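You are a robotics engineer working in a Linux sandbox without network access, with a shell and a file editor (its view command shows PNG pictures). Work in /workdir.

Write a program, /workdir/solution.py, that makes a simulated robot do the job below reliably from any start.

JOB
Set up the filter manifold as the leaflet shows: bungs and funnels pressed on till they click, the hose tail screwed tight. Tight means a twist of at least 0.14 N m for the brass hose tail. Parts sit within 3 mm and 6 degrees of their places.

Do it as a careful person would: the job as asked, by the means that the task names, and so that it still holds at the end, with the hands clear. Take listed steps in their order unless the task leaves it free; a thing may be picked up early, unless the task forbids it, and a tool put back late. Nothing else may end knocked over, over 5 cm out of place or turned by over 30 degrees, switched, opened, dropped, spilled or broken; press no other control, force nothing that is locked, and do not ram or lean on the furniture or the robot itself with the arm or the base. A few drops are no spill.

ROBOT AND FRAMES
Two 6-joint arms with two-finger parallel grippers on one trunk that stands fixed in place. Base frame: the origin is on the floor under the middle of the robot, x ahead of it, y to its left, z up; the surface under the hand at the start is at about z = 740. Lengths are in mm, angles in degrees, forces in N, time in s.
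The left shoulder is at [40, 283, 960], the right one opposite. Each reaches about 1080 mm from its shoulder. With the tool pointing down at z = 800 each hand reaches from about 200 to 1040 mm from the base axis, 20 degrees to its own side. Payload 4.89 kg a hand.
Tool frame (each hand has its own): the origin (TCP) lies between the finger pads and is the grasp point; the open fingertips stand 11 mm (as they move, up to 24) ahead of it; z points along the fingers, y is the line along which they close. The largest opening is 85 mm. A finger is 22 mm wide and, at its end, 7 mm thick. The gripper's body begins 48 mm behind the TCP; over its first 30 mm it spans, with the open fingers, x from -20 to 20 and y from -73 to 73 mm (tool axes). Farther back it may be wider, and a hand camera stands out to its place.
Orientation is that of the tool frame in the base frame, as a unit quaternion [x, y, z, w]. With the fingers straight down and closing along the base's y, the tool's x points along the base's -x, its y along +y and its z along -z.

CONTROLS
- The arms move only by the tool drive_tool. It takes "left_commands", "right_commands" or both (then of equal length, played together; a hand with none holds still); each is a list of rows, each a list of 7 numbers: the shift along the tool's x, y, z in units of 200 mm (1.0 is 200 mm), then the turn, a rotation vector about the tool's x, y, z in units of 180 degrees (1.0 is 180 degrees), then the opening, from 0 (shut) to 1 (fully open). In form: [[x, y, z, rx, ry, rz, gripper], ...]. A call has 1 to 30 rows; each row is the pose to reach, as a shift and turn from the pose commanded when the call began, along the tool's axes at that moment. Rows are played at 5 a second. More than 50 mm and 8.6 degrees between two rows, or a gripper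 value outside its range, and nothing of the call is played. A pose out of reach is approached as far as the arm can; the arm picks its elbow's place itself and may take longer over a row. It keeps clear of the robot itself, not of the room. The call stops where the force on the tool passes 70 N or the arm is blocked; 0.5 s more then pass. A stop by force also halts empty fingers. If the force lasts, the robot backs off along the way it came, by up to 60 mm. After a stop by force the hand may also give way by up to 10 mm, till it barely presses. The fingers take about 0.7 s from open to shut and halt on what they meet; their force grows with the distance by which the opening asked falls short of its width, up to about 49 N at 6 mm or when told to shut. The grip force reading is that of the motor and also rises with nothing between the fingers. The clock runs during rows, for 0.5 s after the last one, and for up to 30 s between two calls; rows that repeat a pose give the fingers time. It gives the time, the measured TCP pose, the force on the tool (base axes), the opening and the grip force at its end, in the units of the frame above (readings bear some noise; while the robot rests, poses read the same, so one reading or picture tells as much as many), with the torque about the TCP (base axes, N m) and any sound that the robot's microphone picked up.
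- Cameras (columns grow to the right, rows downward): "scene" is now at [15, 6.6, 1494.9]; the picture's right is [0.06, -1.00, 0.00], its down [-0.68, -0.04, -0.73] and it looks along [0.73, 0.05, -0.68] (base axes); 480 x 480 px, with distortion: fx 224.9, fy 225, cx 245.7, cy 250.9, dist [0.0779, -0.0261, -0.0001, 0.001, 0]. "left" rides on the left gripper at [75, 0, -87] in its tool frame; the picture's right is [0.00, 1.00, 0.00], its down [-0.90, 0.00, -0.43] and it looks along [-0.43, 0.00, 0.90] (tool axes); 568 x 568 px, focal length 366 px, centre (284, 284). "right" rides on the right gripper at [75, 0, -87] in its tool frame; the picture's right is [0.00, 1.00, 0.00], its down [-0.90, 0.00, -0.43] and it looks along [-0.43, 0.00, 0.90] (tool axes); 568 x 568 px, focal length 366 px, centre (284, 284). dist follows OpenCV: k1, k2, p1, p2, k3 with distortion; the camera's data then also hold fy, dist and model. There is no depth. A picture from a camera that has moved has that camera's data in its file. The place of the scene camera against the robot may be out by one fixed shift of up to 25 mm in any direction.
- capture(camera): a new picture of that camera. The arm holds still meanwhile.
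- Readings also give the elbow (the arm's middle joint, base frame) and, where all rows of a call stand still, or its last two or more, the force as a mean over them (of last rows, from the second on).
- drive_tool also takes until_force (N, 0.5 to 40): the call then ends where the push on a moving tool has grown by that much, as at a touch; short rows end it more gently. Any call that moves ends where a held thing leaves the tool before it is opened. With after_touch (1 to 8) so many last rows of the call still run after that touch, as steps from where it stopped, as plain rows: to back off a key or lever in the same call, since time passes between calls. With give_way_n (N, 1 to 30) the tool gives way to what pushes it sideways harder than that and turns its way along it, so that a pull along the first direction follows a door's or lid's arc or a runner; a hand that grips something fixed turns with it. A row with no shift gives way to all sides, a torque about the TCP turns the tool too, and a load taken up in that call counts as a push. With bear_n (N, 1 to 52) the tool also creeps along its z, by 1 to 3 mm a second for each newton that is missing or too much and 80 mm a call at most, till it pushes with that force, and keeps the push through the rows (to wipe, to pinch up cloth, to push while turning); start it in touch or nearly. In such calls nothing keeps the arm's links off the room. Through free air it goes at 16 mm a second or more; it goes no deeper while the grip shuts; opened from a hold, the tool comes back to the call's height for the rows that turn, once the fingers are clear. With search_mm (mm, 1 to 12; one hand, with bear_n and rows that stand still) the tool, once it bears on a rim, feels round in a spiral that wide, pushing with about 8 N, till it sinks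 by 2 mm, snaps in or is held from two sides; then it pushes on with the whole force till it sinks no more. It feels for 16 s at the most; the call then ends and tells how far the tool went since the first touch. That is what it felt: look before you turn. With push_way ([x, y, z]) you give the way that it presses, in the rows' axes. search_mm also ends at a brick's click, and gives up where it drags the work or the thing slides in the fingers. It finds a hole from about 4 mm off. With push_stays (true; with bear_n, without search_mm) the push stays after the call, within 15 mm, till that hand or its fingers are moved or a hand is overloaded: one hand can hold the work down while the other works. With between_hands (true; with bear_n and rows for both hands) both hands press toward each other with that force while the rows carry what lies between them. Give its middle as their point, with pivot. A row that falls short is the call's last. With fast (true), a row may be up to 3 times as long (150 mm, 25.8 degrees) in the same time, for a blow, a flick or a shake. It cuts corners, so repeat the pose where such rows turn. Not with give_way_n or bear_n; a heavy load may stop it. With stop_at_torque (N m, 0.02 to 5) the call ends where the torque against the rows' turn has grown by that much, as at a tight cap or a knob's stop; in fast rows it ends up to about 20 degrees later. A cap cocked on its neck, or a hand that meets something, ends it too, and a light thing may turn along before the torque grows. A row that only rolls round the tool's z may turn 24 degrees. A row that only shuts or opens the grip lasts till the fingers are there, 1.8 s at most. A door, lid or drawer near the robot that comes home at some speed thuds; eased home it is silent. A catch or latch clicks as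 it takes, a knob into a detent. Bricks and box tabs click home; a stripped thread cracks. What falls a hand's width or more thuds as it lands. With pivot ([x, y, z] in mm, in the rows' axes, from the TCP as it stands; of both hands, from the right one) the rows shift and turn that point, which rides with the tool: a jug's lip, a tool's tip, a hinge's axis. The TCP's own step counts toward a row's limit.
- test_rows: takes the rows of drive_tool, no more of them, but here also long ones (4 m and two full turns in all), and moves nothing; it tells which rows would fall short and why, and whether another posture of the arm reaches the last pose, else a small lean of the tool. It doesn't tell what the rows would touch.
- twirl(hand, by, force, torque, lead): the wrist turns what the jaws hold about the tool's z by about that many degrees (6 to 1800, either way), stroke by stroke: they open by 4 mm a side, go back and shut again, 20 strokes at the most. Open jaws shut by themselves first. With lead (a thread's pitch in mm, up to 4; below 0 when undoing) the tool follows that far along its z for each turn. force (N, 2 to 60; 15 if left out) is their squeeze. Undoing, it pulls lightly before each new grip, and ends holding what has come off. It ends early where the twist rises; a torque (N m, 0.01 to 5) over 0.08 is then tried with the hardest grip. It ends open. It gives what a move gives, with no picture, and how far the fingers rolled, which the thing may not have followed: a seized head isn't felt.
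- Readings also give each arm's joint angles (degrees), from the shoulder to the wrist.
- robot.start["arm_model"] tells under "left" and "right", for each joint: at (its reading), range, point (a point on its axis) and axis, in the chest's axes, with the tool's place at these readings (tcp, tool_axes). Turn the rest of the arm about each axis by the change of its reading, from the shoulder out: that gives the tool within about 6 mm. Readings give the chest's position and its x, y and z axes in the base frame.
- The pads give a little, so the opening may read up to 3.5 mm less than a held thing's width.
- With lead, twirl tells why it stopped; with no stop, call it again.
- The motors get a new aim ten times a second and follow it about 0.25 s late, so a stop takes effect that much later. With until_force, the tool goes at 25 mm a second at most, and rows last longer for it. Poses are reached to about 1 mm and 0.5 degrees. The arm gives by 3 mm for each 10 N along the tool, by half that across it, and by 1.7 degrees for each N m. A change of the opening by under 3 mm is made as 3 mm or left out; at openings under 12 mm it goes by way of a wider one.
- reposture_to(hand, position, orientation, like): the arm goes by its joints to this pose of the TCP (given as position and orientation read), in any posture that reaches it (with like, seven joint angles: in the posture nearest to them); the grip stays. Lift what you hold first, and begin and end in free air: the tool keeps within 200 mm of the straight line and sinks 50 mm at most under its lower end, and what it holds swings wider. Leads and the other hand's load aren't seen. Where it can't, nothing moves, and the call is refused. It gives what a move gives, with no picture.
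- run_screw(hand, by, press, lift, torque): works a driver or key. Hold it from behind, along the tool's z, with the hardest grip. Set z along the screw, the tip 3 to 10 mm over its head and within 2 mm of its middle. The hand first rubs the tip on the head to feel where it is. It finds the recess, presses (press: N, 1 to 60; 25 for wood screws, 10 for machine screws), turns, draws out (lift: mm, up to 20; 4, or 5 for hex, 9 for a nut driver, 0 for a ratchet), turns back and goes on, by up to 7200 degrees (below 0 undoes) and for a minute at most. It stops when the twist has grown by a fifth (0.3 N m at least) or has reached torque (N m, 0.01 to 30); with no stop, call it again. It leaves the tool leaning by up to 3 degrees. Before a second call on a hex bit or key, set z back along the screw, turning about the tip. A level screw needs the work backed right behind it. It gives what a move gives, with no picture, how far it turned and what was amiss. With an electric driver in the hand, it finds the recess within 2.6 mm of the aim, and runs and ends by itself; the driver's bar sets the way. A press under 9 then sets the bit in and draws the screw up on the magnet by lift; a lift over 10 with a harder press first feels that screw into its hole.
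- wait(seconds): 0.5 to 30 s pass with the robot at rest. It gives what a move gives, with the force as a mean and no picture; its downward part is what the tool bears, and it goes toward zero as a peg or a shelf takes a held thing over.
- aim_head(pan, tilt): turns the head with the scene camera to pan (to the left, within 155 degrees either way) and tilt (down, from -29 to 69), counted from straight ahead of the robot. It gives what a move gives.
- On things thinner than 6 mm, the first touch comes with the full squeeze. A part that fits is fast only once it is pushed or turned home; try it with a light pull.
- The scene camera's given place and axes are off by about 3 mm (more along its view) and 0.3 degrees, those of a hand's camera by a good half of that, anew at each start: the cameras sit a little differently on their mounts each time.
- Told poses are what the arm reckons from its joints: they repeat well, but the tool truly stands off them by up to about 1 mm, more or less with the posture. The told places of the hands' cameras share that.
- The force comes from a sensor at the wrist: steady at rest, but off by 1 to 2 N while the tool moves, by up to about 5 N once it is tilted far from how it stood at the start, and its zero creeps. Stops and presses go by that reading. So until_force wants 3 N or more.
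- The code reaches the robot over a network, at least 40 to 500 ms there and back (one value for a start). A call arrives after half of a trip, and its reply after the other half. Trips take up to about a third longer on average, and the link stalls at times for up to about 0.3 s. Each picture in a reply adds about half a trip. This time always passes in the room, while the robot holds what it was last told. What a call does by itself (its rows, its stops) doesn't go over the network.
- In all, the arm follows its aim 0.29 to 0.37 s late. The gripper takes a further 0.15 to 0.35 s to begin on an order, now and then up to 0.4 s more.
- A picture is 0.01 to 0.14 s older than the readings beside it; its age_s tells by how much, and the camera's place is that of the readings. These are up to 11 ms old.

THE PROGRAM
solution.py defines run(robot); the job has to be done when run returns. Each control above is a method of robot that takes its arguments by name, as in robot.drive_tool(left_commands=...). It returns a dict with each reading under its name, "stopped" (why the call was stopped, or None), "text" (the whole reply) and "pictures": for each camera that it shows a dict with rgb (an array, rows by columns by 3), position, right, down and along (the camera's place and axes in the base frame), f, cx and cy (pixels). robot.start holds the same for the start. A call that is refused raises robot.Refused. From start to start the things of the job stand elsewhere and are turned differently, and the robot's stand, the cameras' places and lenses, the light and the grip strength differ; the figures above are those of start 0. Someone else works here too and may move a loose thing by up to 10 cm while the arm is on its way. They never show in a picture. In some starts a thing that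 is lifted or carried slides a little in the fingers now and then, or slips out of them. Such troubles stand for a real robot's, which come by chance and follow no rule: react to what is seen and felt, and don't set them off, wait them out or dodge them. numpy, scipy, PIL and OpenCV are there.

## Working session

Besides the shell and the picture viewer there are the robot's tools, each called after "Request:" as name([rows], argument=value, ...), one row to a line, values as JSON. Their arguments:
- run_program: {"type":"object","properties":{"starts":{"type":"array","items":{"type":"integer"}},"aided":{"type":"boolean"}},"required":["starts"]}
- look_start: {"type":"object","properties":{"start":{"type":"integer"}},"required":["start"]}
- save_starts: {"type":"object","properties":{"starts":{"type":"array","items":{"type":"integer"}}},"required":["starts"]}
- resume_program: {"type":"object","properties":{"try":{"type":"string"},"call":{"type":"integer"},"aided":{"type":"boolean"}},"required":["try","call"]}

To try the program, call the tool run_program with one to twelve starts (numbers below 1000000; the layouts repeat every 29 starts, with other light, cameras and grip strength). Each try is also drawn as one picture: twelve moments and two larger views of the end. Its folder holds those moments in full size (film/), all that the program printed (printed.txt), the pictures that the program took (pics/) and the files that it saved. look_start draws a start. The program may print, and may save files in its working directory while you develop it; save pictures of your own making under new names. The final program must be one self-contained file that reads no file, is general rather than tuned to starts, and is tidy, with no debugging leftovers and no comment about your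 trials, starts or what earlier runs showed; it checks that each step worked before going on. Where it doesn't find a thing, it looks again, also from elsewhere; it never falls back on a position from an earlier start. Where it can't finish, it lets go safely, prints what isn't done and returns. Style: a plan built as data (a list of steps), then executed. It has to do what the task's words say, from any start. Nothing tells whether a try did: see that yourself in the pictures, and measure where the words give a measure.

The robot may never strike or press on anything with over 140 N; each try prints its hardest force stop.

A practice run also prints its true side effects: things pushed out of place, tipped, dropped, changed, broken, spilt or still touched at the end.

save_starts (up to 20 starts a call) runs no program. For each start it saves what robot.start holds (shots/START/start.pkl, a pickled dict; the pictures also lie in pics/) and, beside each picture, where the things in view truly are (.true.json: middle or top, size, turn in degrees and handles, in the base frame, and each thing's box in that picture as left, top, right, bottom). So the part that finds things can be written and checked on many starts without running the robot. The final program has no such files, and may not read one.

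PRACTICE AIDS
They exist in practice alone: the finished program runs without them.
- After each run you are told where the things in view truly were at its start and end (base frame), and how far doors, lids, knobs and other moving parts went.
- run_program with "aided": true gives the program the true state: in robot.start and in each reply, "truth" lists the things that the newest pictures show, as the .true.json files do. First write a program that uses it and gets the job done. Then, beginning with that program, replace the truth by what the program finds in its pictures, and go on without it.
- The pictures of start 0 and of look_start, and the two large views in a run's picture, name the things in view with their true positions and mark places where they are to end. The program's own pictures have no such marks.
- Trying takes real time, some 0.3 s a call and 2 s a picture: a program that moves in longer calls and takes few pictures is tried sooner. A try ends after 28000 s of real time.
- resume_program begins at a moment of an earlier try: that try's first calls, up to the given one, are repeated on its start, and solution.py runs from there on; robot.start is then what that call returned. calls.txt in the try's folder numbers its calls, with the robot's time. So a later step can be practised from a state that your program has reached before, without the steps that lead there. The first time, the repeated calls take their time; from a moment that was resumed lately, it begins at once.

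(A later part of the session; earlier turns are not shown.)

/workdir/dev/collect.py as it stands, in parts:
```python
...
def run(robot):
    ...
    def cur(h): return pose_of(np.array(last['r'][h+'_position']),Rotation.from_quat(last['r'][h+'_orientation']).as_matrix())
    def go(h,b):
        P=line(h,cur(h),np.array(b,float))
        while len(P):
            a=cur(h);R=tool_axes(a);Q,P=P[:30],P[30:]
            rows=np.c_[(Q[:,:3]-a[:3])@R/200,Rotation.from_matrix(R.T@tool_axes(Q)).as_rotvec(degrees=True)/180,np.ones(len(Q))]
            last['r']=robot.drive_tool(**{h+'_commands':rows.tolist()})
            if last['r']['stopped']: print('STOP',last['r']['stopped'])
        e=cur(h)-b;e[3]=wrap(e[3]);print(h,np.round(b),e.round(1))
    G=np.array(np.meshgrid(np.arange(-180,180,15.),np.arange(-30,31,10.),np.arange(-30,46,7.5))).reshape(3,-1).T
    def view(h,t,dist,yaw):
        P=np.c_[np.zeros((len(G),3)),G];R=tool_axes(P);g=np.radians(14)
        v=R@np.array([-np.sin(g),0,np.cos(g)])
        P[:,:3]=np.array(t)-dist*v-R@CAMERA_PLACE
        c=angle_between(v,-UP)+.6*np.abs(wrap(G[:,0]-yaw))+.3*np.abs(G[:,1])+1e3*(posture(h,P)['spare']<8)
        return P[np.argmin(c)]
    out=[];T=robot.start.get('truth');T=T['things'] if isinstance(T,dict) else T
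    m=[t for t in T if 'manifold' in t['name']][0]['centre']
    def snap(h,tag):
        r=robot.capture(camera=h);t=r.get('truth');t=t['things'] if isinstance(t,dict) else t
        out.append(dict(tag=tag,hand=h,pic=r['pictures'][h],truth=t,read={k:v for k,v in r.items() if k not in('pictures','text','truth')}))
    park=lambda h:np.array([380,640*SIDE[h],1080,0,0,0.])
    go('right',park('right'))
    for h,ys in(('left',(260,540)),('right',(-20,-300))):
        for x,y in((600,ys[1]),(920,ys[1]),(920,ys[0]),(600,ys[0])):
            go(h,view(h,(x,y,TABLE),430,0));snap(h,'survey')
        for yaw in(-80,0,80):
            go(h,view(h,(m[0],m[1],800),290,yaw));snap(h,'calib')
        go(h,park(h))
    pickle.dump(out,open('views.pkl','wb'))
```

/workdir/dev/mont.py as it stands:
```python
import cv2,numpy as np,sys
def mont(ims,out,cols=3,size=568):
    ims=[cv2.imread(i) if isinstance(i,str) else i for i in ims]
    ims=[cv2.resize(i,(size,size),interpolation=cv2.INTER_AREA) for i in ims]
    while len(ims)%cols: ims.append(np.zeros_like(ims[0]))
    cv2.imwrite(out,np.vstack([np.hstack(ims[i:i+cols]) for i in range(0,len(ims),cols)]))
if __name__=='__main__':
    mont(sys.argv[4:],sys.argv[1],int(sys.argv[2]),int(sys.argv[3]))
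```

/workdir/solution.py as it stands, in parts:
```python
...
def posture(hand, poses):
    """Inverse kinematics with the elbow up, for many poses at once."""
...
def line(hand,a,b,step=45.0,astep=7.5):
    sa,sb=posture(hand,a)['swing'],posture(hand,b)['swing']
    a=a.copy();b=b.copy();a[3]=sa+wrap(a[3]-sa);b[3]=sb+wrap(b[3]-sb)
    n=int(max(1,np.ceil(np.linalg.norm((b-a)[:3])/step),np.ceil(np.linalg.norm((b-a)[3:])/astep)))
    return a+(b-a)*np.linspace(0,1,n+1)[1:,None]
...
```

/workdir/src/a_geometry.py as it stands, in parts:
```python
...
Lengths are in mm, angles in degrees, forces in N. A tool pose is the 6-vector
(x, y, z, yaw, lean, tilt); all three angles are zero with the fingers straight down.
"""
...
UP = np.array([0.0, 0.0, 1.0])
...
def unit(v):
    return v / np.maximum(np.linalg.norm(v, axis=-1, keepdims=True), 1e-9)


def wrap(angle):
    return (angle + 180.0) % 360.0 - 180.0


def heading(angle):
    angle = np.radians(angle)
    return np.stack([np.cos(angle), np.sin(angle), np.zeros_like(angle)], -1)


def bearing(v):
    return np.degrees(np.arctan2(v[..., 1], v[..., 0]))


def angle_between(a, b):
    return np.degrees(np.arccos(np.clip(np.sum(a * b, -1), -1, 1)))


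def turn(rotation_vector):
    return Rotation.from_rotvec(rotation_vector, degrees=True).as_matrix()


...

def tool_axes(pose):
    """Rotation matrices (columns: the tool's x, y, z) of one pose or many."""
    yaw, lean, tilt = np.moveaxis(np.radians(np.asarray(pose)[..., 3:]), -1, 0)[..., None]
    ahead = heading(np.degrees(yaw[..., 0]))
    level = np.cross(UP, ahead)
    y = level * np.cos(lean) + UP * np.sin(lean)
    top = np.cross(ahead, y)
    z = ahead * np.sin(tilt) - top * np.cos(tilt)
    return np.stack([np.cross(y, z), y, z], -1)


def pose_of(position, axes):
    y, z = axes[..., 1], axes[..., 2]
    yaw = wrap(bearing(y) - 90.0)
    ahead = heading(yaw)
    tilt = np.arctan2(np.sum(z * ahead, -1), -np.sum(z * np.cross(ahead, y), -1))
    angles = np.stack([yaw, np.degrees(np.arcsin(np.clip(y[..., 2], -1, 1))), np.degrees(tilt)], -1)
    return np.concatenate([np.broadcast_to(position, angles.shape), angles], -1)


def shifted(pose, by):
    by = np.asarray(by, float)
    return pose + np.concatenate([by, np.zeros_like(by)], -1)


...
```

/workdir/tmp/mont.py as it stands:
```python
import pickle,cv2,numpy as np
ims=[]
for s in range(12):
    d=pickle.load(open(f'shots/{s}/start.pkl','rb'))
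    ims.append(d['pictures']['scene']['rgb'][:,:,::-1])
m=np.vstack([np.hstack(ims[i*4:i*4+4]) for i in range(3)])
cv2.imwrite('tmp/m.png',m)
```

Request:
run_program(starts=[29,30,31,32,33,34], aided=true)

```text
start 29: the program ran to its end; ended at 47 s after 31 calls; force stops 0; side effects: none; picture: runs/013_start29/film.png
truly, at the start (base frame, mm): steel manifold middle [876.0, 88.0, 779.0], turned -87.0 degrees; blue filter base middle [694.0, 397.0, 765.0], turned 48.0 degrees; white support disc middle [784.0, 413.0, 776.0], turned -91.0 degrees; funnel lid middle [772.0, -388.0, 753.0], turned -123.0 degrees; blue filter base middle [683.0, 487.0, 765.0], turned -50.0 degrees; white support disc middle [859.0, 412.0, 776.0], turned -91.0 degrees; funnel lid middle [779.0, -203.0, 753.0], turned -156.0 degrees; blue filter base middle [1072.0, 349.0, 765.0], turned -131.0 degrees; white support disc middle [934.0, 411.0, 776.0], turned -91.0 degrees; funnel lid middle [909.0, -350.0, 753.0], turned -20.0 degrees; red bung middle [714.0, 114.0, 753.0], turned 111.0 degrees; amber funnel middle [672.0, -205.0, 767.0], turned -115.0 degrees; red bung middle [735.0, 24.0, 753.0], turned -131.0 degrees; amber funnel middle [926.0, -216.0, 767.0], turned -89.0 degrees; red bung middle [660.0, -73.0, 753.0], turned -70.0 degrees; amber funnel middle [994.0, -307.0, 767.0], turned 87.0 degrees
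truly, at the end (base frame, mm): steel manifold middle [876.0, 88.0, 779.0], turned -87.0 degrees; blue filter base middle [694.0, 397.0, 765.0], turned 48.0 degrees; white support disc middle [784.0, 413.0, 776.0], turned -91.0 degrees; funnel lid middle [772.0, -388.0, 753.0], turned -123.0 degrees; blue filter base middle [683.0, 487.0, 765.0], turned -50.0 degrees; white support disc middle [859.0, 412.0, 776.0], turned -91.0 degrees; funnel lid middle [779.0, -203.0, 753.0], turned -156.0 degrees; blue filter base middle [1072.0, 349.0, 765.0], turned -131.0 degrees; white support disc middle [934.0, 411.0, 776.0], turned -91.0 degrees; funnel lid middle [909.0, -350.0, 753.0], turned -20.0 degrees; red bung middle [714.0, 114.0, 753.0], turned 111.0 degrees; amber funnel middle [672.0, -205.0, 767.0], turned -115.0 degrees; red bung middle [735.0, 24.0, 753.0], turned -131.0 degrees; amber funnel middle [926.0, -216.0, 767.0], turned -89.0 degrees; red bung middle [660.0, -73.0, 753.0], turned -70.0 degrees; amber funnel middle [994.0, -307.0, 767.0], turned 87.0 degrees
right [ 380. -640. 1080.    0.    0.    0.] [-0.2  0.  -0.9 -0.1  0.1  0.3]
left [ 657.  540. 1066.    0.    0.  -15.] [-0.6  1.   0.5  0.1 -0.1 -0.1]
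left [ 891.  483. 1065.    0.   10.    0.] [-0.5 -0.5  0.5 -0.1 -0.1  0.1]
left [ 891.  317. 1065.    0.  -10.    0.] [ 0.9  0.1 -1.6  0.   0.2  0. ]
left [ 657.  260. 1066.    0.    0.  -15.] [-0.3 -0.5  0.2 -0.1 -0.2  0.2]
left [852.  50. 989. -75.  10.  -8.] [ 0.7  0.4 -2.1  0.1 -0.2 -0.3]
left [881. 122. 991.   0. -10.   0.] [-22.7 -51.3  -2.6 -54.5  14.8  -5.3]
left [876. 143. 987.  90.   0. -15.] [ -18.8  -70.     1.5 -141.1    4.7    9.7]
left [ 380.  640. 1080.    0.    0.    0.] [-2.1 -1.7  0.1  0.2 -0.1  0.3]
right [ 657. -300. 1066.    0.    0.  -15.] [-0.8 -0.5  0.4  0.  -0.1 -0.1]
right [ 891. -357. 1065.    0.   10.    0.] [-0.6  1.8  1.3  0.1  0.2  0.2]
right [ 848.  -76. 1059.    0.   10.    8.] [ 0.7 -1.8 -1.  -0.2  0.1 -0.3]
right [ 657.  -20. 1066.    0.    0.  -15.] [-0.1  0.  -1.2  0.  -0.3  0.6]
right [859.  27. 984. -75.  10. -15.] [-0.8  1.2 -0.9 -0.1 -0.3 -0.3]
right [830.  88. 989.   0.   0.  15.] [ 17.1 -45.2  -5.6 -53.5   7.4 -21.7]
right [838.  77. 990.  75. -10.   8.] [   6.6  -33.2   -8.1 -124.9   17.2  -13.8]
right [ 380. -640. 1080.    0.    0.    0.] [-0.5  1.   1.2 -0.1 -0.1  0.5]

start 30: the program ran to its end; ended at 52 s after 31 calls; force stops 0; side effects: none; picture: runs/013_start30/film.png
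truly, at the start (base frame, mm): steel manifold middle [705.0, 41.0, 779.0], turned -91.0 degrees; blue filter base middle [563.0, 450.0, 765.0], turned -71.0 degrees; white support disc middle [615.0, 345.0, 776.0], turned -90.0 degrees; funnel lid middle [526.0, -139.0, 753.0], turned -23.0 degrees; blue filter base middle [844.0, 123.0, 765.0], turned 32.0 degrees; white support disc middle [690.0, 345.0, 776.0], turned -90.0 degrees; funnel lid middle [608.0, -437.0, 753.0], turned -37.0 degrees; blue filter base middle [844.0, 271.0, 765.0], turned -55.0 degrees; white support disc middle [765.0, 345.0, 776.0], turned -90.0 degrees; funnel lid middle [687.0, -233.0, 753.0], turned 177.0 degrees; red bung middle [590.0, 114.0, 753.0], turned 82.0 degrees; amber funnel middle [823.0, -60.0, 767.0], turned 8.0 degrees; red bung middle [593.0, -43.0, 753.0], turned -17.0 degrees; amber funnel middle [611.0, -332.0, 767.0], turned -156.0 degrees; red bung middle [532.0, -4.0, 753.0], turned -98.0 degrees; amber funnel middle [800.0, -206.0, 767.0], turned 107.0 degrees
truly, at the end (base frame, mm): steel manifold middle [705.0, 41.0, 779.0], turned -91.0 degrees; blue filter base middle [563.0, 450.0, 765.0], turned -71.0 degrees; white support disc middle [615.0, 345.0, 776.0], turned -90.0 degrees; funnel lid middle [526.0, -139.0, 753.0], turned -23.0 degrees; blue filter base middle [844.0, 123.0, 765.0], turned 32.0 degrees; white support disc middle [690.0, 345.0, 776.0], turned -90.0 degrees; funnel lid middle [608.0, -437.0, 753.0], turned -37.0 degrees; blue filter base middle [844.0, 271.0, 765.0], turned -55.0 degrees; white support disc middle [765.0, 345.0, 776.0], turned -90.0 degrees; funnel lid middle [687.0, -233.0, 753.0], turned 177.0 degrees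; red bung middle [590.0, 114.0, 753.0], turned 82.0 degrees; amber funnel middle [823.0, -60.0, 767.0], turned 8.0 degrees; red bung middle [593.0, -43.0, 753.0], turned -17.0 degrees; amber funnel middle [611.0, -332.0, 767.0], turned -156.0 degrees; red bung middle [532.0, -4.0, 753.0], turned -98.0 degrees; amber funnel middle [800.0, -206.0, 767.0], turned 107.0 degrees
right [ 380. -640. 1080.    0.    0.    0.] [-0.1  0.   0.2  0.   0.1  0.1]
left [ 657.  540. 1066.    0.    0.  -15.] [-0.3  0.1  0.   0.   0.  -0.1]
left [ 891.  483. 1065.    0.   10.    0.] [-0.1 -0.2 -0.1 -0.  -0.1 -0.2]
left [ 891.  317. 1065.    0.  -10.    0.] [0.4 0.5 0.9 0.1 0.2 0.3]
left [ 657.  260. 1066.    0.    0.  -15.] [-0.7  0.  -0.1 -0.2 -0.   0.1]
left [719. -12. 987. -75.   0. -15.] [ 0.3  0.3 -0.5  0.  -0.2 -0.4]
left [760.  41. 987.   0.   0. -15.] [ 0.2  0.2 -0.1 -0.1 -0.2  0.2]
left [719.  94. 987.  75.   0. -15.] [-0.2  0.1 -0.5  0.3  0.2  0.1]
left [ 380.  640. 1080.    0.    0.    0.] [ 1.2  1.  -2.9 -0.1 -0.3  0.3]
right [ 657. -300. 1066.    0.    0.  -15.] [-0.3 -1.4  1.4  0.1  0.2  0.1]
right [ 891. -357. 1065.    0.   10.    0.] [ 0.   0.7  0.5 -0.  -0.4 -0.1]
right [ 848.  -76. 1059.    0.   10.    8.] [ 0.8 -0.8  0.7  0.1 -0.  -0. ]
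right [ 657.  -20. 1066.    0.    0.  -15.] [ 0.1  1.  -0.2 -0.2  0.3  0.3]
right [719. -12. 987. -75.   0. -15.] [-0.3  0.2 -0.5  0.2  0.   0.2]
right [735.  41. 992.   0.   0.  -8.] [ 0.   0.1 -0.3 -0.4  0.1 -0.2]
right [705.  96. 987.  90.   0. -15.] [-0.3 -0.1  0.8  0.3  0.2 -0.1]
right [ 380. -640. 1080.    0.    0.    0.] [-3.   1.6 -3.4 -0.3  0.2  0.3]

start 31: the program ran to its end; ended at 49 s after 31 calls; force stops 0; side effects: none; picture: runs/013_start31/film.png
truly, at the start (base frame, mm): steel manifold middle [734.0, 62.0, 779.0], turned -95.0 degrees; blue filter base middle [615.0, 200.0, 765.0], turned -91.0 degrees; white support disc middle [698.0, 390.0, 776.0], turned -95.0 degrees; funnel lid middle [657.0, -234.0, 753.0], turned -1.0 degrees; blue filter base middle [702.0, 489.0, 765.0], turned 27.0 degrees; white support disc middle [773.0, 383.0, 776.0], turned -95.0 degrees; funnel lid middle [742.0, -178.0, 753.0], turned 22.0 degrees; blue filter base middle [897.0, 171.0, 765.0], turned 111.0 degrees; white support disc middle [847.0, 376.0, 776.0], turned -95.0 degrees; funnel lid middle [829.0, -268.0, 753.0], turned 95.0 degrees; red bung middle [892.0, 81.0, 753.0], turned -61.0 degrees; amber funnel middle [833.0, -391.0, 767.0], turned -81.0 degrees; red bung middle [863.0, -36.0, 753.0], turned 152.0 degrees; amber funnel middle [586.0, -97.0, 767.0], turned -127.0 degrees; red bung middle [603.0, 111.0, 753.0], turned -10.0 degrees; amber funnel middle [900.0, -157.0, 767.0], turned -133.0 degrees
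truly, at the end (base frame, mm): steel manifold middle [734.0, 62.0, 779.0], turned -95.0 degrees; blue filter base middle [615.0, 200.0, 765.0], turned -91.0 degrees; white support disc middle [698.0, 390.0, 776.0], turned -95.0 degrees; funnel lid middle [657.0, -234.0, 753.0], turned -1.0 degrees; blue filter base middle [702.0, 489.0, 765.0], turned 27.0 degrees; white support disc middle [773.0, 383.0, 776.0], turned -95.0 degrees; funnel lid middle [742.0, -178.0, 753.0], turned 22.0 degrees; blue filter base middle [897.0, 171.0, 765.0], turned 111.0 degrees; white support disc middle [847.0, 376.0, 776.0], turned -95.0 degrees; funnel lid middle [829.0, -268.0, 753.0], turned 95.0 degrees; red bung middle [892.0, 81.0, 753.0], turned -61.0 degrees; amber funnel middle [833.0, -391.0, 767.0], turned -81.0 degrees; red bung middle [863.0, -36.0, 753.0], turned 152.0 degrees; amber funnel middle [586.0, -97.0, 767.0], turned -127.0 degrees; red bung middle [603.0, 111.0, 753.0], turned -10.0 degrees; amber funnel middle [900.0, -157.0, 767.0], turned -133.0 degrees
right [ 380. -640. 1080.    0.    0.    0.] [ 0.3  0.2 -0.2 -0.1  0.2  0.2]
left [ 657.  540. 1066.    0.    0.  -15.] [-0.2  0.5  0.4  0.   0.   0.1]
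left [ 891.  483. 1065.    0.   10.    0.] [-0.6 -0.5 -0.6 -0.1 -0.1 -0.4]
left [ 891.  317. 1065.    0.  -10.    0.] [ 0.7 -0.   0.1  0.1  0.4  0.2]
left [ 657.  260. 1066.    0.    0.  -15.] [-0.2  0.3 -0.6  0.1 -0.1  0.1]
left [748.   9. 987. -75.   0. -15.] [-0.6  0.1  0.7 -0.3 -0.2  0.1]
left [764.  62. 992.   0.   0.  -8.] [-0.8  0.1  0.   0.4 -0.2  0.2]
left [748. 115. 987.  75.   0. -15.] [ 1.2 -0.2  0.2 -0.3  0.2  0.1]
left [ 380.  640. 1080.    0.    0.    0.] [-0.8 -0.9 -1.2 -0.1 -0.2  0.5]
right [ 657. -300. 1066.    0.    0.  -15.] [-1.5 -0.5  0.7  0.  -0.2  0.1]
right [ 891. -357. 1065.    0.   10.    0.] [ 0.3  1.6  0.2  0.1 -0.2 -0.1]
right [ 848.  -76. 1059.    0.   10.    8.] [ 0.4 -0.   0.8  0.1  0.2  0.1]
right [ 657.  -20. 1066.    0.    0.  -15.] [-0.1  0.1  0.6 -0.3  0.3 -0.2]
right [748.   9. 987. -75.   0. -15.] [ 0.5 -0.3 -0.5 -0.  -0.   0.1]
right [739.  62. 994.   0.   0.   0.] [-0.  -0.1 -0.3  0.1  0.1  0.1]
right [734.  92. 992.  90.   0.  -8.] [ 0.   0.5 -0.7  0.2 -0.1 -0.4]
right [ 380. -640. 1080.    0.    0.    0.] [-2.9  0.6 -1.9 -0.1  0.3  0.3]

start 32: the program ran to its end; ended at 55 s after 31 calls; force stops 0; side effects: none; picture: runs/013_start32/film.png
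truly, at the start (base frame, mm): steel manifold middle [850.0, 222.0, 779.0], turned -90.0 degrees; blue filter base middle [669.0, 363.0, 765.0], turned -5.0 degrees; white support disc middle [687.0, 587.0, 776.0], turned -99.0 degrees; funnel lid middle [774.0, -145.0, 753.0], turned 27.0 degrees; blue filter base middle [952.0, 667.0, 765.0], turned 175.0 degrees; white support disc middle [761.0, 576.0, 776.0], turned -99.0 degrees; funnel lid middle [773.0, -15.0, 753.0], turned -123.0 degrees; blue filter base middle [983.0, 353.0, 765.0], turned -134.0 degrees; white support disc middle [836.0, 564.0, 776.0], turned -99.0 degrees; funnel lid middle [910.0, -187.0, 753.0], turned 15.0 degrees; red bung middle [736.0, 300.0, 753.0], turned 85.0 degrees; amber funnel middle [724.0, 108.0, 767.0], turned -166.0 degrees; red bung middle [747.0, 239.0, 753.0], turned -129.0 degrees; amber funnel middle [966.0, 239.0, 767.0], turned -86.0 degrees; red bung middle [684.0, 28.0, 753.0], turned -85.0 degrees; amber funnel middle [1025.0, -80.0, 767.0], turned 117.0 degrees
truly, at the end (base frame, mm): steel manifold middle [850.0, 222.0, 779.0], turned -90.0 degrees; blue filter base middle [669.0, 363.0, 765.0], turned -5.0 degrees; white support disc middle [687.0, 587.0, 776.0], turned -99.0 degrees; funnel lid middle [774.0, -145.0, 753.0], turned 27.0 degrees; blue filter base middle [952.0, 667.0, 765.0], turned 175.0 degrees; white support disc middle [761.0, 576.0, 776.0], turned -99.0 degrees; funnel lid middle [773.0, -15.0, 753.0], turned -123.0 degrees; blue filter base middle [983.0, 353.0, 765.0], turned -134.0 degrees; white support disc middle [836.0, 564.0, 776.0], turned -99.0 degrees; funnel lid middle [910.0, -187.0, 753.0], turned 15.0 degrees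; red bung middle [736.0, 300.0, 753.0], turned 85.0 degrees; amber funnel middle [724.0, 108.0, 767.0], turned -166.0 degrees; red bung middle [747.0, 239.0, 753.0], turned -129.0 degrees; amber funnel middle [966.0, 239.0, 767.0], turned -86.0 degrees; red bung middle [684.0, 28.0, 753.0], turned -85.0 degrees; amber funnel middle [1025.0, -80.0, 767.0], turned 117.0 degrees
right [ 380. -640. 1080.    0.    0.    0.] [-0.3  0.4  0.6  0.   0.2  0.1]
left [ 657.  540. 1066.    0.    0.  -15.] [-0.5  0.   0.4  0.   0.   0.2]
left [ 891.  483. 1065.    0.   10.    0.] [ 0.5 -0.1 -1.1 -0.1 -0.2 -0.2]
left [ 891.  317. 1065.    0.  -10.    0.] [-0.1 -0.4 -0.4 -0.   0.6  0.1]
left [ 657.  260. 1066.    0.    0.  -15.] [ 0.3  0.5  0.2  0.1 -0.2  0.2]
left [850. 167. 987. -90.   0. -15.] [-0.7 -0.6 -0.3  0.  -0.2 -0. ]
left [855. 222. 994.   0.   0.   0.] [ 0.4  0.  -0.3 -0.2 -0.2  0.1]
left [864. 275. 987.  75.   0. -15.] [-0.  -0.4  0.4  0.1  0.1 -0. ]
left [ 380.  640. 1080.    0.    0.    0.] [-0.9 -0.6  0.   0.3 -0.   0.1]
right [ 657. -300. 1066.    0.    0.  -15.] [-0.9 -0.8 -0.4  0.  -0.3 -0.2]
right [ 891. -357. 1065.    0.   10.    0.] [ 0.3  0.   0.9  0.1 -0.   0. ]
right [ 848.  -76. 1059.    0.   10.    8.] [ 1.1 -0.2  0.7 -0.1 -0.1  0.1]
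right [ 657.  -20. 1066.    0.    0.  -15.] [-0.4  0.3 -0.4  0.2  0.3  0.2]
right [819. 143. 975. -90.  10. -22.] [ 0.8  0.3 -0.7 -0.4 -0.3 -0.1]
right [780. 190. 979.   0.  10.  22.] [ 29.6 -36.2  -3.2 -67.9   0.3 -33.8]
right [784. 201. 982.  90. -20.   8.] [  24.5  -47.4   -6.1 -156.4   30.3  -18.8]
right [ 380. -640. 1080.    0.    0.    0.] [ 0.   0.1  2.2  0.1  0.1 -0.1]

start 33: the program ran to its end; ended at 52 s after 31 calls; force stops 0; side effects: none; picture: runs/013_start33/film.png
truly, at the start (base frame, mm): steel manifold middle [700.0, 122.0, 779.0], turned -90.0 degrees; blue filter base middle [502.0, 315.0, 765.0], turned -108.0 degrees; white support disc middle [615.0, 445.0, 776.0], turned -90.0 degrees; funnel lid middle [753.0, -300.0, 753.0], turned -93.0 degrees; blue filter base middle [612.0, 567.0, 765.0], turned -89.0 degrees; white support disc middle [690.0, 445.0, 776.0], turned -90.0 degrees; funnel lid middle [980.0, -206.0, 753.0], turned 90.0 degrees; blue filter base middle [778.0, 546.0, 765.0], turned -112.0 degrees; white support disc middle [765.0, 445.0, 776.0], turned -90.0 degrees; funnel lid middle [853.0, 84.0, 753.0], turned 32.0 degrees; red bung middle [575.0, 301.0, 753.0], turned 7.0 degrees; amber funnel middle [591.0, -276.0, 767.0], turned -22.0 degrees; red bung middle [810.0, 167.0, 753.0], turned 112.0 degrees; amber funnel middle [760.0, -135.0, 767.0], turned -70.0 degrees; red bung middle [845.0, 290.0, 753.0], turned 65.0 degrees; amber funnel middle [583.0, 225.0, 767.0], turned -165.0 degrees
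truly, at the end (base frame, mm): steel manifold middle [700.0, 122.0, 779.0], turned -90.0 degrees; blue filter base middle [502.0, 315.0, 765.0], turned -108.0 degrees; white support disc middle [615.0, 445.0, 776.0], turned -90.0 degrees; funnel lid middle [753.0, -300.0, 753.0], turned -93.0 degrees; blue filter base middle [612.0, 567.0, 765.0], turned -89.0 degrees; white support disc middle [690.0, 445.0, 776.0], turned -90.0 degrees; funnel lid middle [980.0, -206.0, 753.0], turned 90.0 degrees; blue filter base middle [778.0, 546.0, 765.0], turned -112.0 degrees; white support disc middle [765.0, 445.0, 776.0], turned -90.0 degrees; funnel lid middle [853.0, 84.0, 753.0], turned 32.0 degrees; red bung middle [575.0, 301.0, 753.0], turned 7.0 degrees; amber funnel middle [591.0, -276.0, 767.0], turned -22.0 degrees; red bung middle [810.0, 167.0, 753.0], turned 112.0 degrees; amber funnel middle [760.0, -135.0, 767.0], turned -70.0 degrees; red bung middle [845.0, 290.0, 753.0], turned 65.0 degrees; amber funnel middle [583.0, 225.0, 767.0], turned -165.0 degrees
right [ 380. -640. 1080.    0.    0.    0.] [-0.4  0.9 -0.2  0.1  0.1  0.1]
left [ 657.  540. 1066.    0.    0.  -15.] [-0.6  0.5  0.6  0.  -0.1 -0.1]
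left [ 891.  483. 1065.    0.   10.    0.] [ 0.3 -1.5 -1.2 -0.2  0.2 -0.1]
left [ 891.  317. 1065.    0.  -10.    0.] [0.2 1.1 0.7 0.1 0.2 0.1]
left [ 657.  260. 1066.    0.    0.  -15.] [-0.  -0.3  0.5 -0.1 -0.2  0.1]
left [714.  69. 987. -75.   0. -15.] [ 0.8 -0.1  0.2  0.1 -0.1  0.2]
left [755. 122. 987.   0.   0. -15.] [-0.1  0.2  0.1  0.1  0.2  0.1]
left [714. 175. 987.  75.   0. -15.] [-0.1  0.4 -0.1  0.1  0.2 -0.2]
left [ 380.  640. 1080.    0.    0.    0.] [ 0.3 -0.2 -1.2 -0.2 -0.2  0.3]
right [ 657. -300. 1066.    0.    0.  -15.] [ 0.3 -0.3  0.5 -0.1 -0.1  0.3]
right [ 891. -357. 1065.    0.   10.    0.] [-0.1 -0.9 -1.2 -0.   0.3 -0.2]
right [ 848.  -76. 1059.    0.   10.    8.] [ 0.4  0.5 -0.3 -0.1 -0.2 -0. ]
right [ 657.  -20. 1066.    0.    0.  -15.] [-0.2 -0.4 -0.2  0.   0.   0.3]
right [714.  69. 987. -75.   0. -15.] [ 0.8  0.2 -0.3  0.2 -0.5 -0.2]
right [705. 122. 994.   0.   0.   0.] [-0.3  0.   0.5 -0.1  0.1  0.3]
right [701. 127. 994.  75.   0.   0.] [-0.3 -0.4 -0.2  0.  -0.2 -0.1]
right [ 380. -640. 1080.    0.    0.    0.] [-1.6  1.2 -0.1 -0.1  0.3  0.1]

start 34: the program ran to its end; ended at 50 s after 31 calls; force stops 0; side effects: none; picture: runs/013_start34/film.png
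truly, at the start (base frame, mm): steel manifold middle [732.0, 26.0, 779.0], turned -89.0 degrees; blue filter base middle [725.0, 472.0, 765.0], turned 138.0 degrees; white support disc middle [665.0, 345.0, 776.0], turned -90.0 degrees; funnel lid middle [676.0, -368.0, 753.0], turned 4.0 degrees; blue filter base middle [579.0, 313.0, 765.0], turned -174.0 degrees; white support disc middle [740.0, 345.0, 776.0], turned -90.0 degrees; funnel lid middle [871.0, -182.0, 753.0], turned -74.0 degrees; blue filter base middle [857.0, 38.0, 765.0], turned -111.0 degrees; white support disc middle [815.0, 345.0, 776.0], turned -90.0 degrees; funnel lid middle [859.0, -82.0, 753.0], turned -151.0 degrees; red bung middle [531.0, 88.0, 753.0], turned -119.0 degrees; amber funnel middle [574.0, -288.0, 767.0], turned 90.0 degrees; red bung middle [585.0, 162.0, 753.0], turned 61.0 degrees; amber funnel middle [999.0, -322.0, 767.0], turned 91.0 degrees; red bung middle [628.0, 25.0, 753.0], turned -103.0 degrees; amber funnel middle [556.0, -157.0, 767.0], turned 55.0 degrees
truly, at the end (base frame, mm): steel manifold middle [732.0, 26.0, 779.0], turned -89.0 degrees; blue filter base middle [725.0, 472.0, 765.0], turned 138.0 degrees; white support disc middle [665.0, 345.0, 776.0], turned -90.0 degrees; funnel lid middle [676.0, -368.0, 753.0], turned 4.0 degrees; blue filter base middle [579.0, 313.0, 765.0], turned -174.0 degrees; white support disc middle [740.0, 345.0, 776.0], turned -90.0 degrees; funnel lid middle [871.0, -182.0, 753.0], turned -74.0 degrees; blue filter base middle [857.0, 38.0, 765.0], turned -111.0 degrees; white support disc middle [815.0, 345.0, 776.0], turned -90.0 degrees; funnel lid middle [859.0, -82.0, 753.0], turned -151.0 degrees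; red bung middle [531.0, 88.0, 753.0], turned -119.0 degrees; amber funnel middle [574.0, -288.0, 767.0], turned 90.0 degrees; red bung middle [585.0, 162.0, 753.0], turned 61.0 degrees; amber funnel middle [999.0, -322.0, 767.0], turned 91.0 degrees; red bung middle [628.0, 25.0, 753.0], turned -103.0 degrees; amber funnel middle [556.0, -157.0, 767.0], turned 55.0 degrees
right [ 380. -640. 1080.    0.    0.    0.] [0.  0.2 0.2 0.  0.  0.1]
left [ 657.  540. 1066.    0.    0.  -15.] [-0.7  1.2  0.   0.1  0.   0.1]
left [ 891.  483. 1065.    0.   10.    0.] [-0.1 -1.  -0.1 -0.2 -0.2 -0.1]
left [ 891.  317. 1065.    0.  -10.    0.] [ 0.9 -0.3 -0.6  0.2  0.5 -0. ]
left [ 657.  260. 1066.    0.    0.  -15.] [ 0.1  0.6  0.1  0.1 -0.5  0.2]
left [732. -29. 987. -90.   0. -15.] [-1.1 -0.1 -1.6 -0.3 -0.3 -0. ]
left [762.  26. 992.   0.   0.  -8.] [-0.4  0.3  1.2  0.1  0.1  0. ]
left [746.  79. 987.  75.   0. -15.] [ 0.4 -0.2 -0.6 -0.2  0.  -0. ]
left [ 380.  640. 1080.    0.    0.    0.] [-3.  -2.2 -1.   0.1 -0.2  0.3]
right [ 657. -300. 1066.    0.    0.  -15.] [-0.3 -1.  -0.8  0.1  0.   0.1]
right [ 891. -357. 1065.    0.   10.    0.] [ 0.3  0.9 -0.6 -0.1 -0.  -0.1]
right [ 848.  -76. 1059.    0.   10.    8.] [ 0.1 -0.7  0.   0.1 -0.1 -0. ]
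right [ 657.  -20. 1066.    0.    0.  -15.] [-0.5  1.1  0.8 -0.   0.2  0.2]
right [746. -27. 987. -75.   0. -15.] [-0.3 -1.1 -0.8 -0.1 -0.2  0.1]
right [762.  26. 992.   0.   0.  -8.] [ 0.4  0.  -0.3  0.1  0.  -0.1]
right [740.  55. 992.  75.   0.  -8.] [-0.   0.5  0.9 -0.2 -0.   0.1]
right [ 380. -640. 1080.    0.    0.    0.] [ 1.  -0.2  1.4  0.  -0.1  0. ]
```

```bash
cd /workdir; sed -n 10,16p runs/013_start29/calls.txt | cut -c1-400; python - <<'E'
import sys,pickle,numpy as np
np.set_printoptions(suppress=True,linewidth=200)
exec(open('solution.py').read())
V=pickle.load(open('runs/013_start29/views.pkl','rb'))
for v in V[4:7]: print(v['read']['left_joint angles'],v['read']['left_position'])
P=line('left',np.array([852,50,989,-75,10,-7.5]),np.array([881,122,991,0,-10,0.]))
print(posture('left',P)['spare'].round(1))
P=line('right',np.array([859,27,984,-75,10,-15.]),np.array([830,88,989,0,0,15.]))
print(posture('right',P)['spare'].round(1))
E
python dev/mont.py tmp/m.png 4 480 runs/013_start29/pics/*_left.png runs/013_start29/pics/*_right.png
```

```text
10 16.4 s drive_tool
11 16.5 s capture
12 18.2 s drive_tool
13 18.3 s capture
14 19.3 s drive_tool
15 19.4 s capture
16 23.8 s drive_toolTraceback (most recent call last):
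  File "<stdin>", line 5, in <module>
KeyError: 'left_joint angles'
```

View /workdir/tmp/m.png

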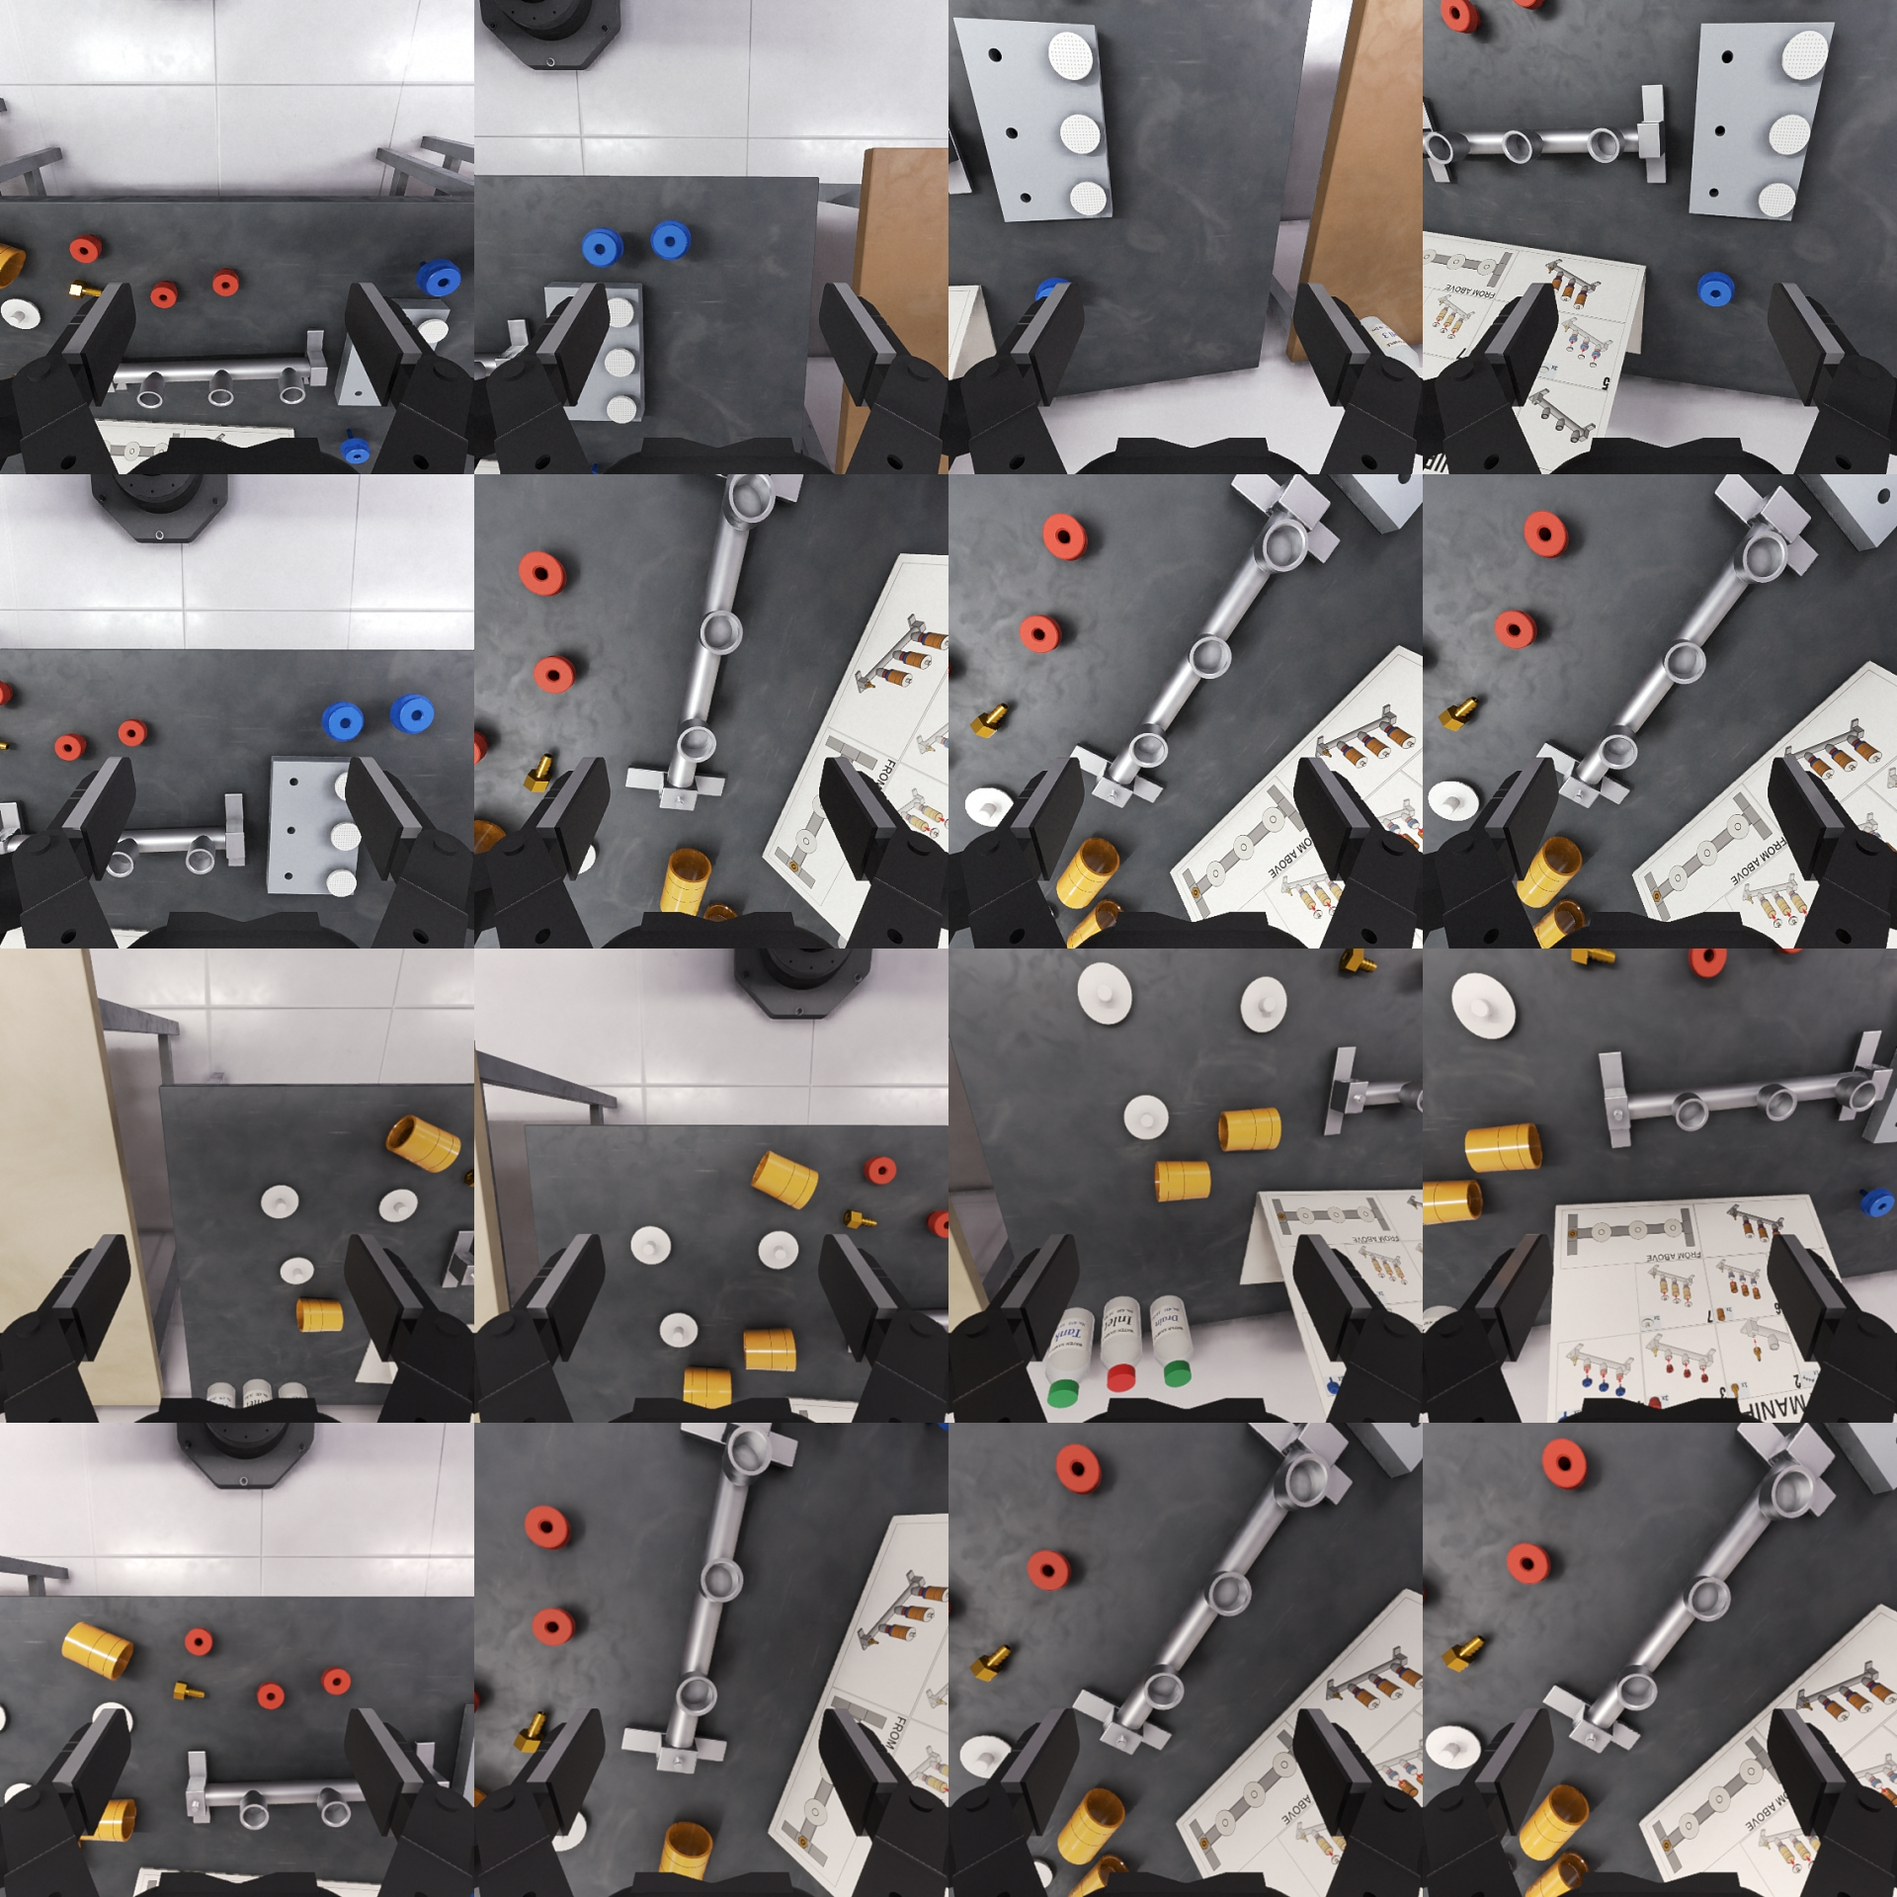

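```bash
cd /workdir; python - <<'E'
import sys,pickle,numpy as np
np.set_printoptions(suppress=True,linewidth=200)
exec(open('solution.py').read())
P=line('left',np.array([852,50,989,-75,10,-7.5]),np.array([881,122,991,0,-10,0.]))
print(posture('left',P)['spare'].round(1))
P=line('right',np.array([859,27,984,-75,10,-15.]),np.array([830,88,989,0,0,15.]))
print(posture('right',P)['spare'].round(1))
V=pickle.load(open('runs/013_start29/views.pkl','rb'));print(V[0]['read'], V[0]['truth'][0])
s=open('src/a_geometry.py').read()
a=s.index('def tool_axes');b=s.index('def shifted')
s=s[:a]+'''def tool_axes(pose):
    """Rotation matrices (columns: the tool's x, y, z) of one pose or many."""
    pose = np.asarray(pose, float)
    flat = pose.reshape(-1, 6)
    ahead = heading(flat[:, 3])
    upright = np.stack([-ahead, np.cross(UP, ahead), np.broadcast_to(-UP, ahead.shape)], -1)
    return (turn(flat[:, [5, 4, 3]] * [1, -1, 0]) @ upright).reshape(pose.shape[:-1] + (3, 3))


def pose_of(position, axes):
    flat = axes.reshape(-1, 3, 3)
    lean = unit(flat[:, :, 2] * [1, 1, 0]) * angle_between(flat[:, :, 2], -UP)[:, None]
    upright = turn(np.cross(UP, lean)) @ flat
    angles = np.c_[bearing(-upright[:, :, 0]), lean[:, :2]].reshape(axes.shape[:-2] + (3,))
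    return np.concatenate([np.broadcast_to(position, angles.shape), angles], -1)


'''+s[b:]
s=s.replace("""(x, y, z, yaw, lean, tilt); all three angles are zero with the fingers straight down.""","""(x, y, z, yaw, lean to x, lean to y); the leans are zero with the fingers straight down.""")
open('src/a_geometry.py','w').write(s)
exec(s)
p=np.array([[1,2,3,40,10,-50.],[0,0,0,-170,0,0]]);print(pose_of(p[:,:3],tool_axes(p)).round(3),tool_axes(p[0])[:,2],pose_of(p[0,:3],tool_axes(p[0])))
c=open('dev/collect.py').read()
c=c.replace("np.arange(-30,31,10.),np.arange(-30,46,7.5)","np.arange(-30,41,5.),np.arange(-30,31,7.5)").replace("+.3*np.abs(G[:,1])","").replace("e=cur(h)-b;e[3]=wrap(e[3]);print(h,np.round(b),e.round(1))","e=cur(h)-b;e[3]=wrap(e[3])\n        if np.abs(e).max()>4: print(h,np.round(b),e.round(1),last['r']['text'])")
c=c.replace("read={k:v for k,v in r.items() if k not in('pictures','text','truth')}","read={k:v for k,v in last['r'].items() if k not in('pictures','text','truth')}")
c=c.replace("((600,ys[1]),(920,ys[1]),(920,ys[0]),(600,ys[0]))","((650,ys[1]),(920,ys[1]),(920,ys[0]),(650,ys[0]))").replace("(260,540)","(240,500)").replace("(-20,-300)","(-20,-280)").replace("(-80,0,80)","(-90,0,90)")
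open('dev/collect.py','w').write(c)
E
cat src/a_geometry.py dev/collect.py > solution.py
```

```text
[  7.6  -0.1  -6.1 -10.1 -12.1 -12.   -9.7  -5.4   0.8   8.8  18.4]
[ 12.1   1.7  -6.6 -12.6 -16.  -16.9 -15.3 -11.1  -4.7   3.8  14. ]
{'stopped': None, 'taken': ''} {'name': 'steel manifold', 'centre': [876.0, 88.0, 779.0], 'size': [361.0, 120.0, 78.0], 'yaw': -87.0, 'tilt': 0, 'foot_top_z': [740.0, 818.0]}
[[   1.    2.    3.   40.   10.  -50.]
 [   0.    0.    0. -170.    0.    0.]] [ 0.15238974 -0.7619487  -0.62945337] [  1.   2.   3.  40.  10. -50.]
```

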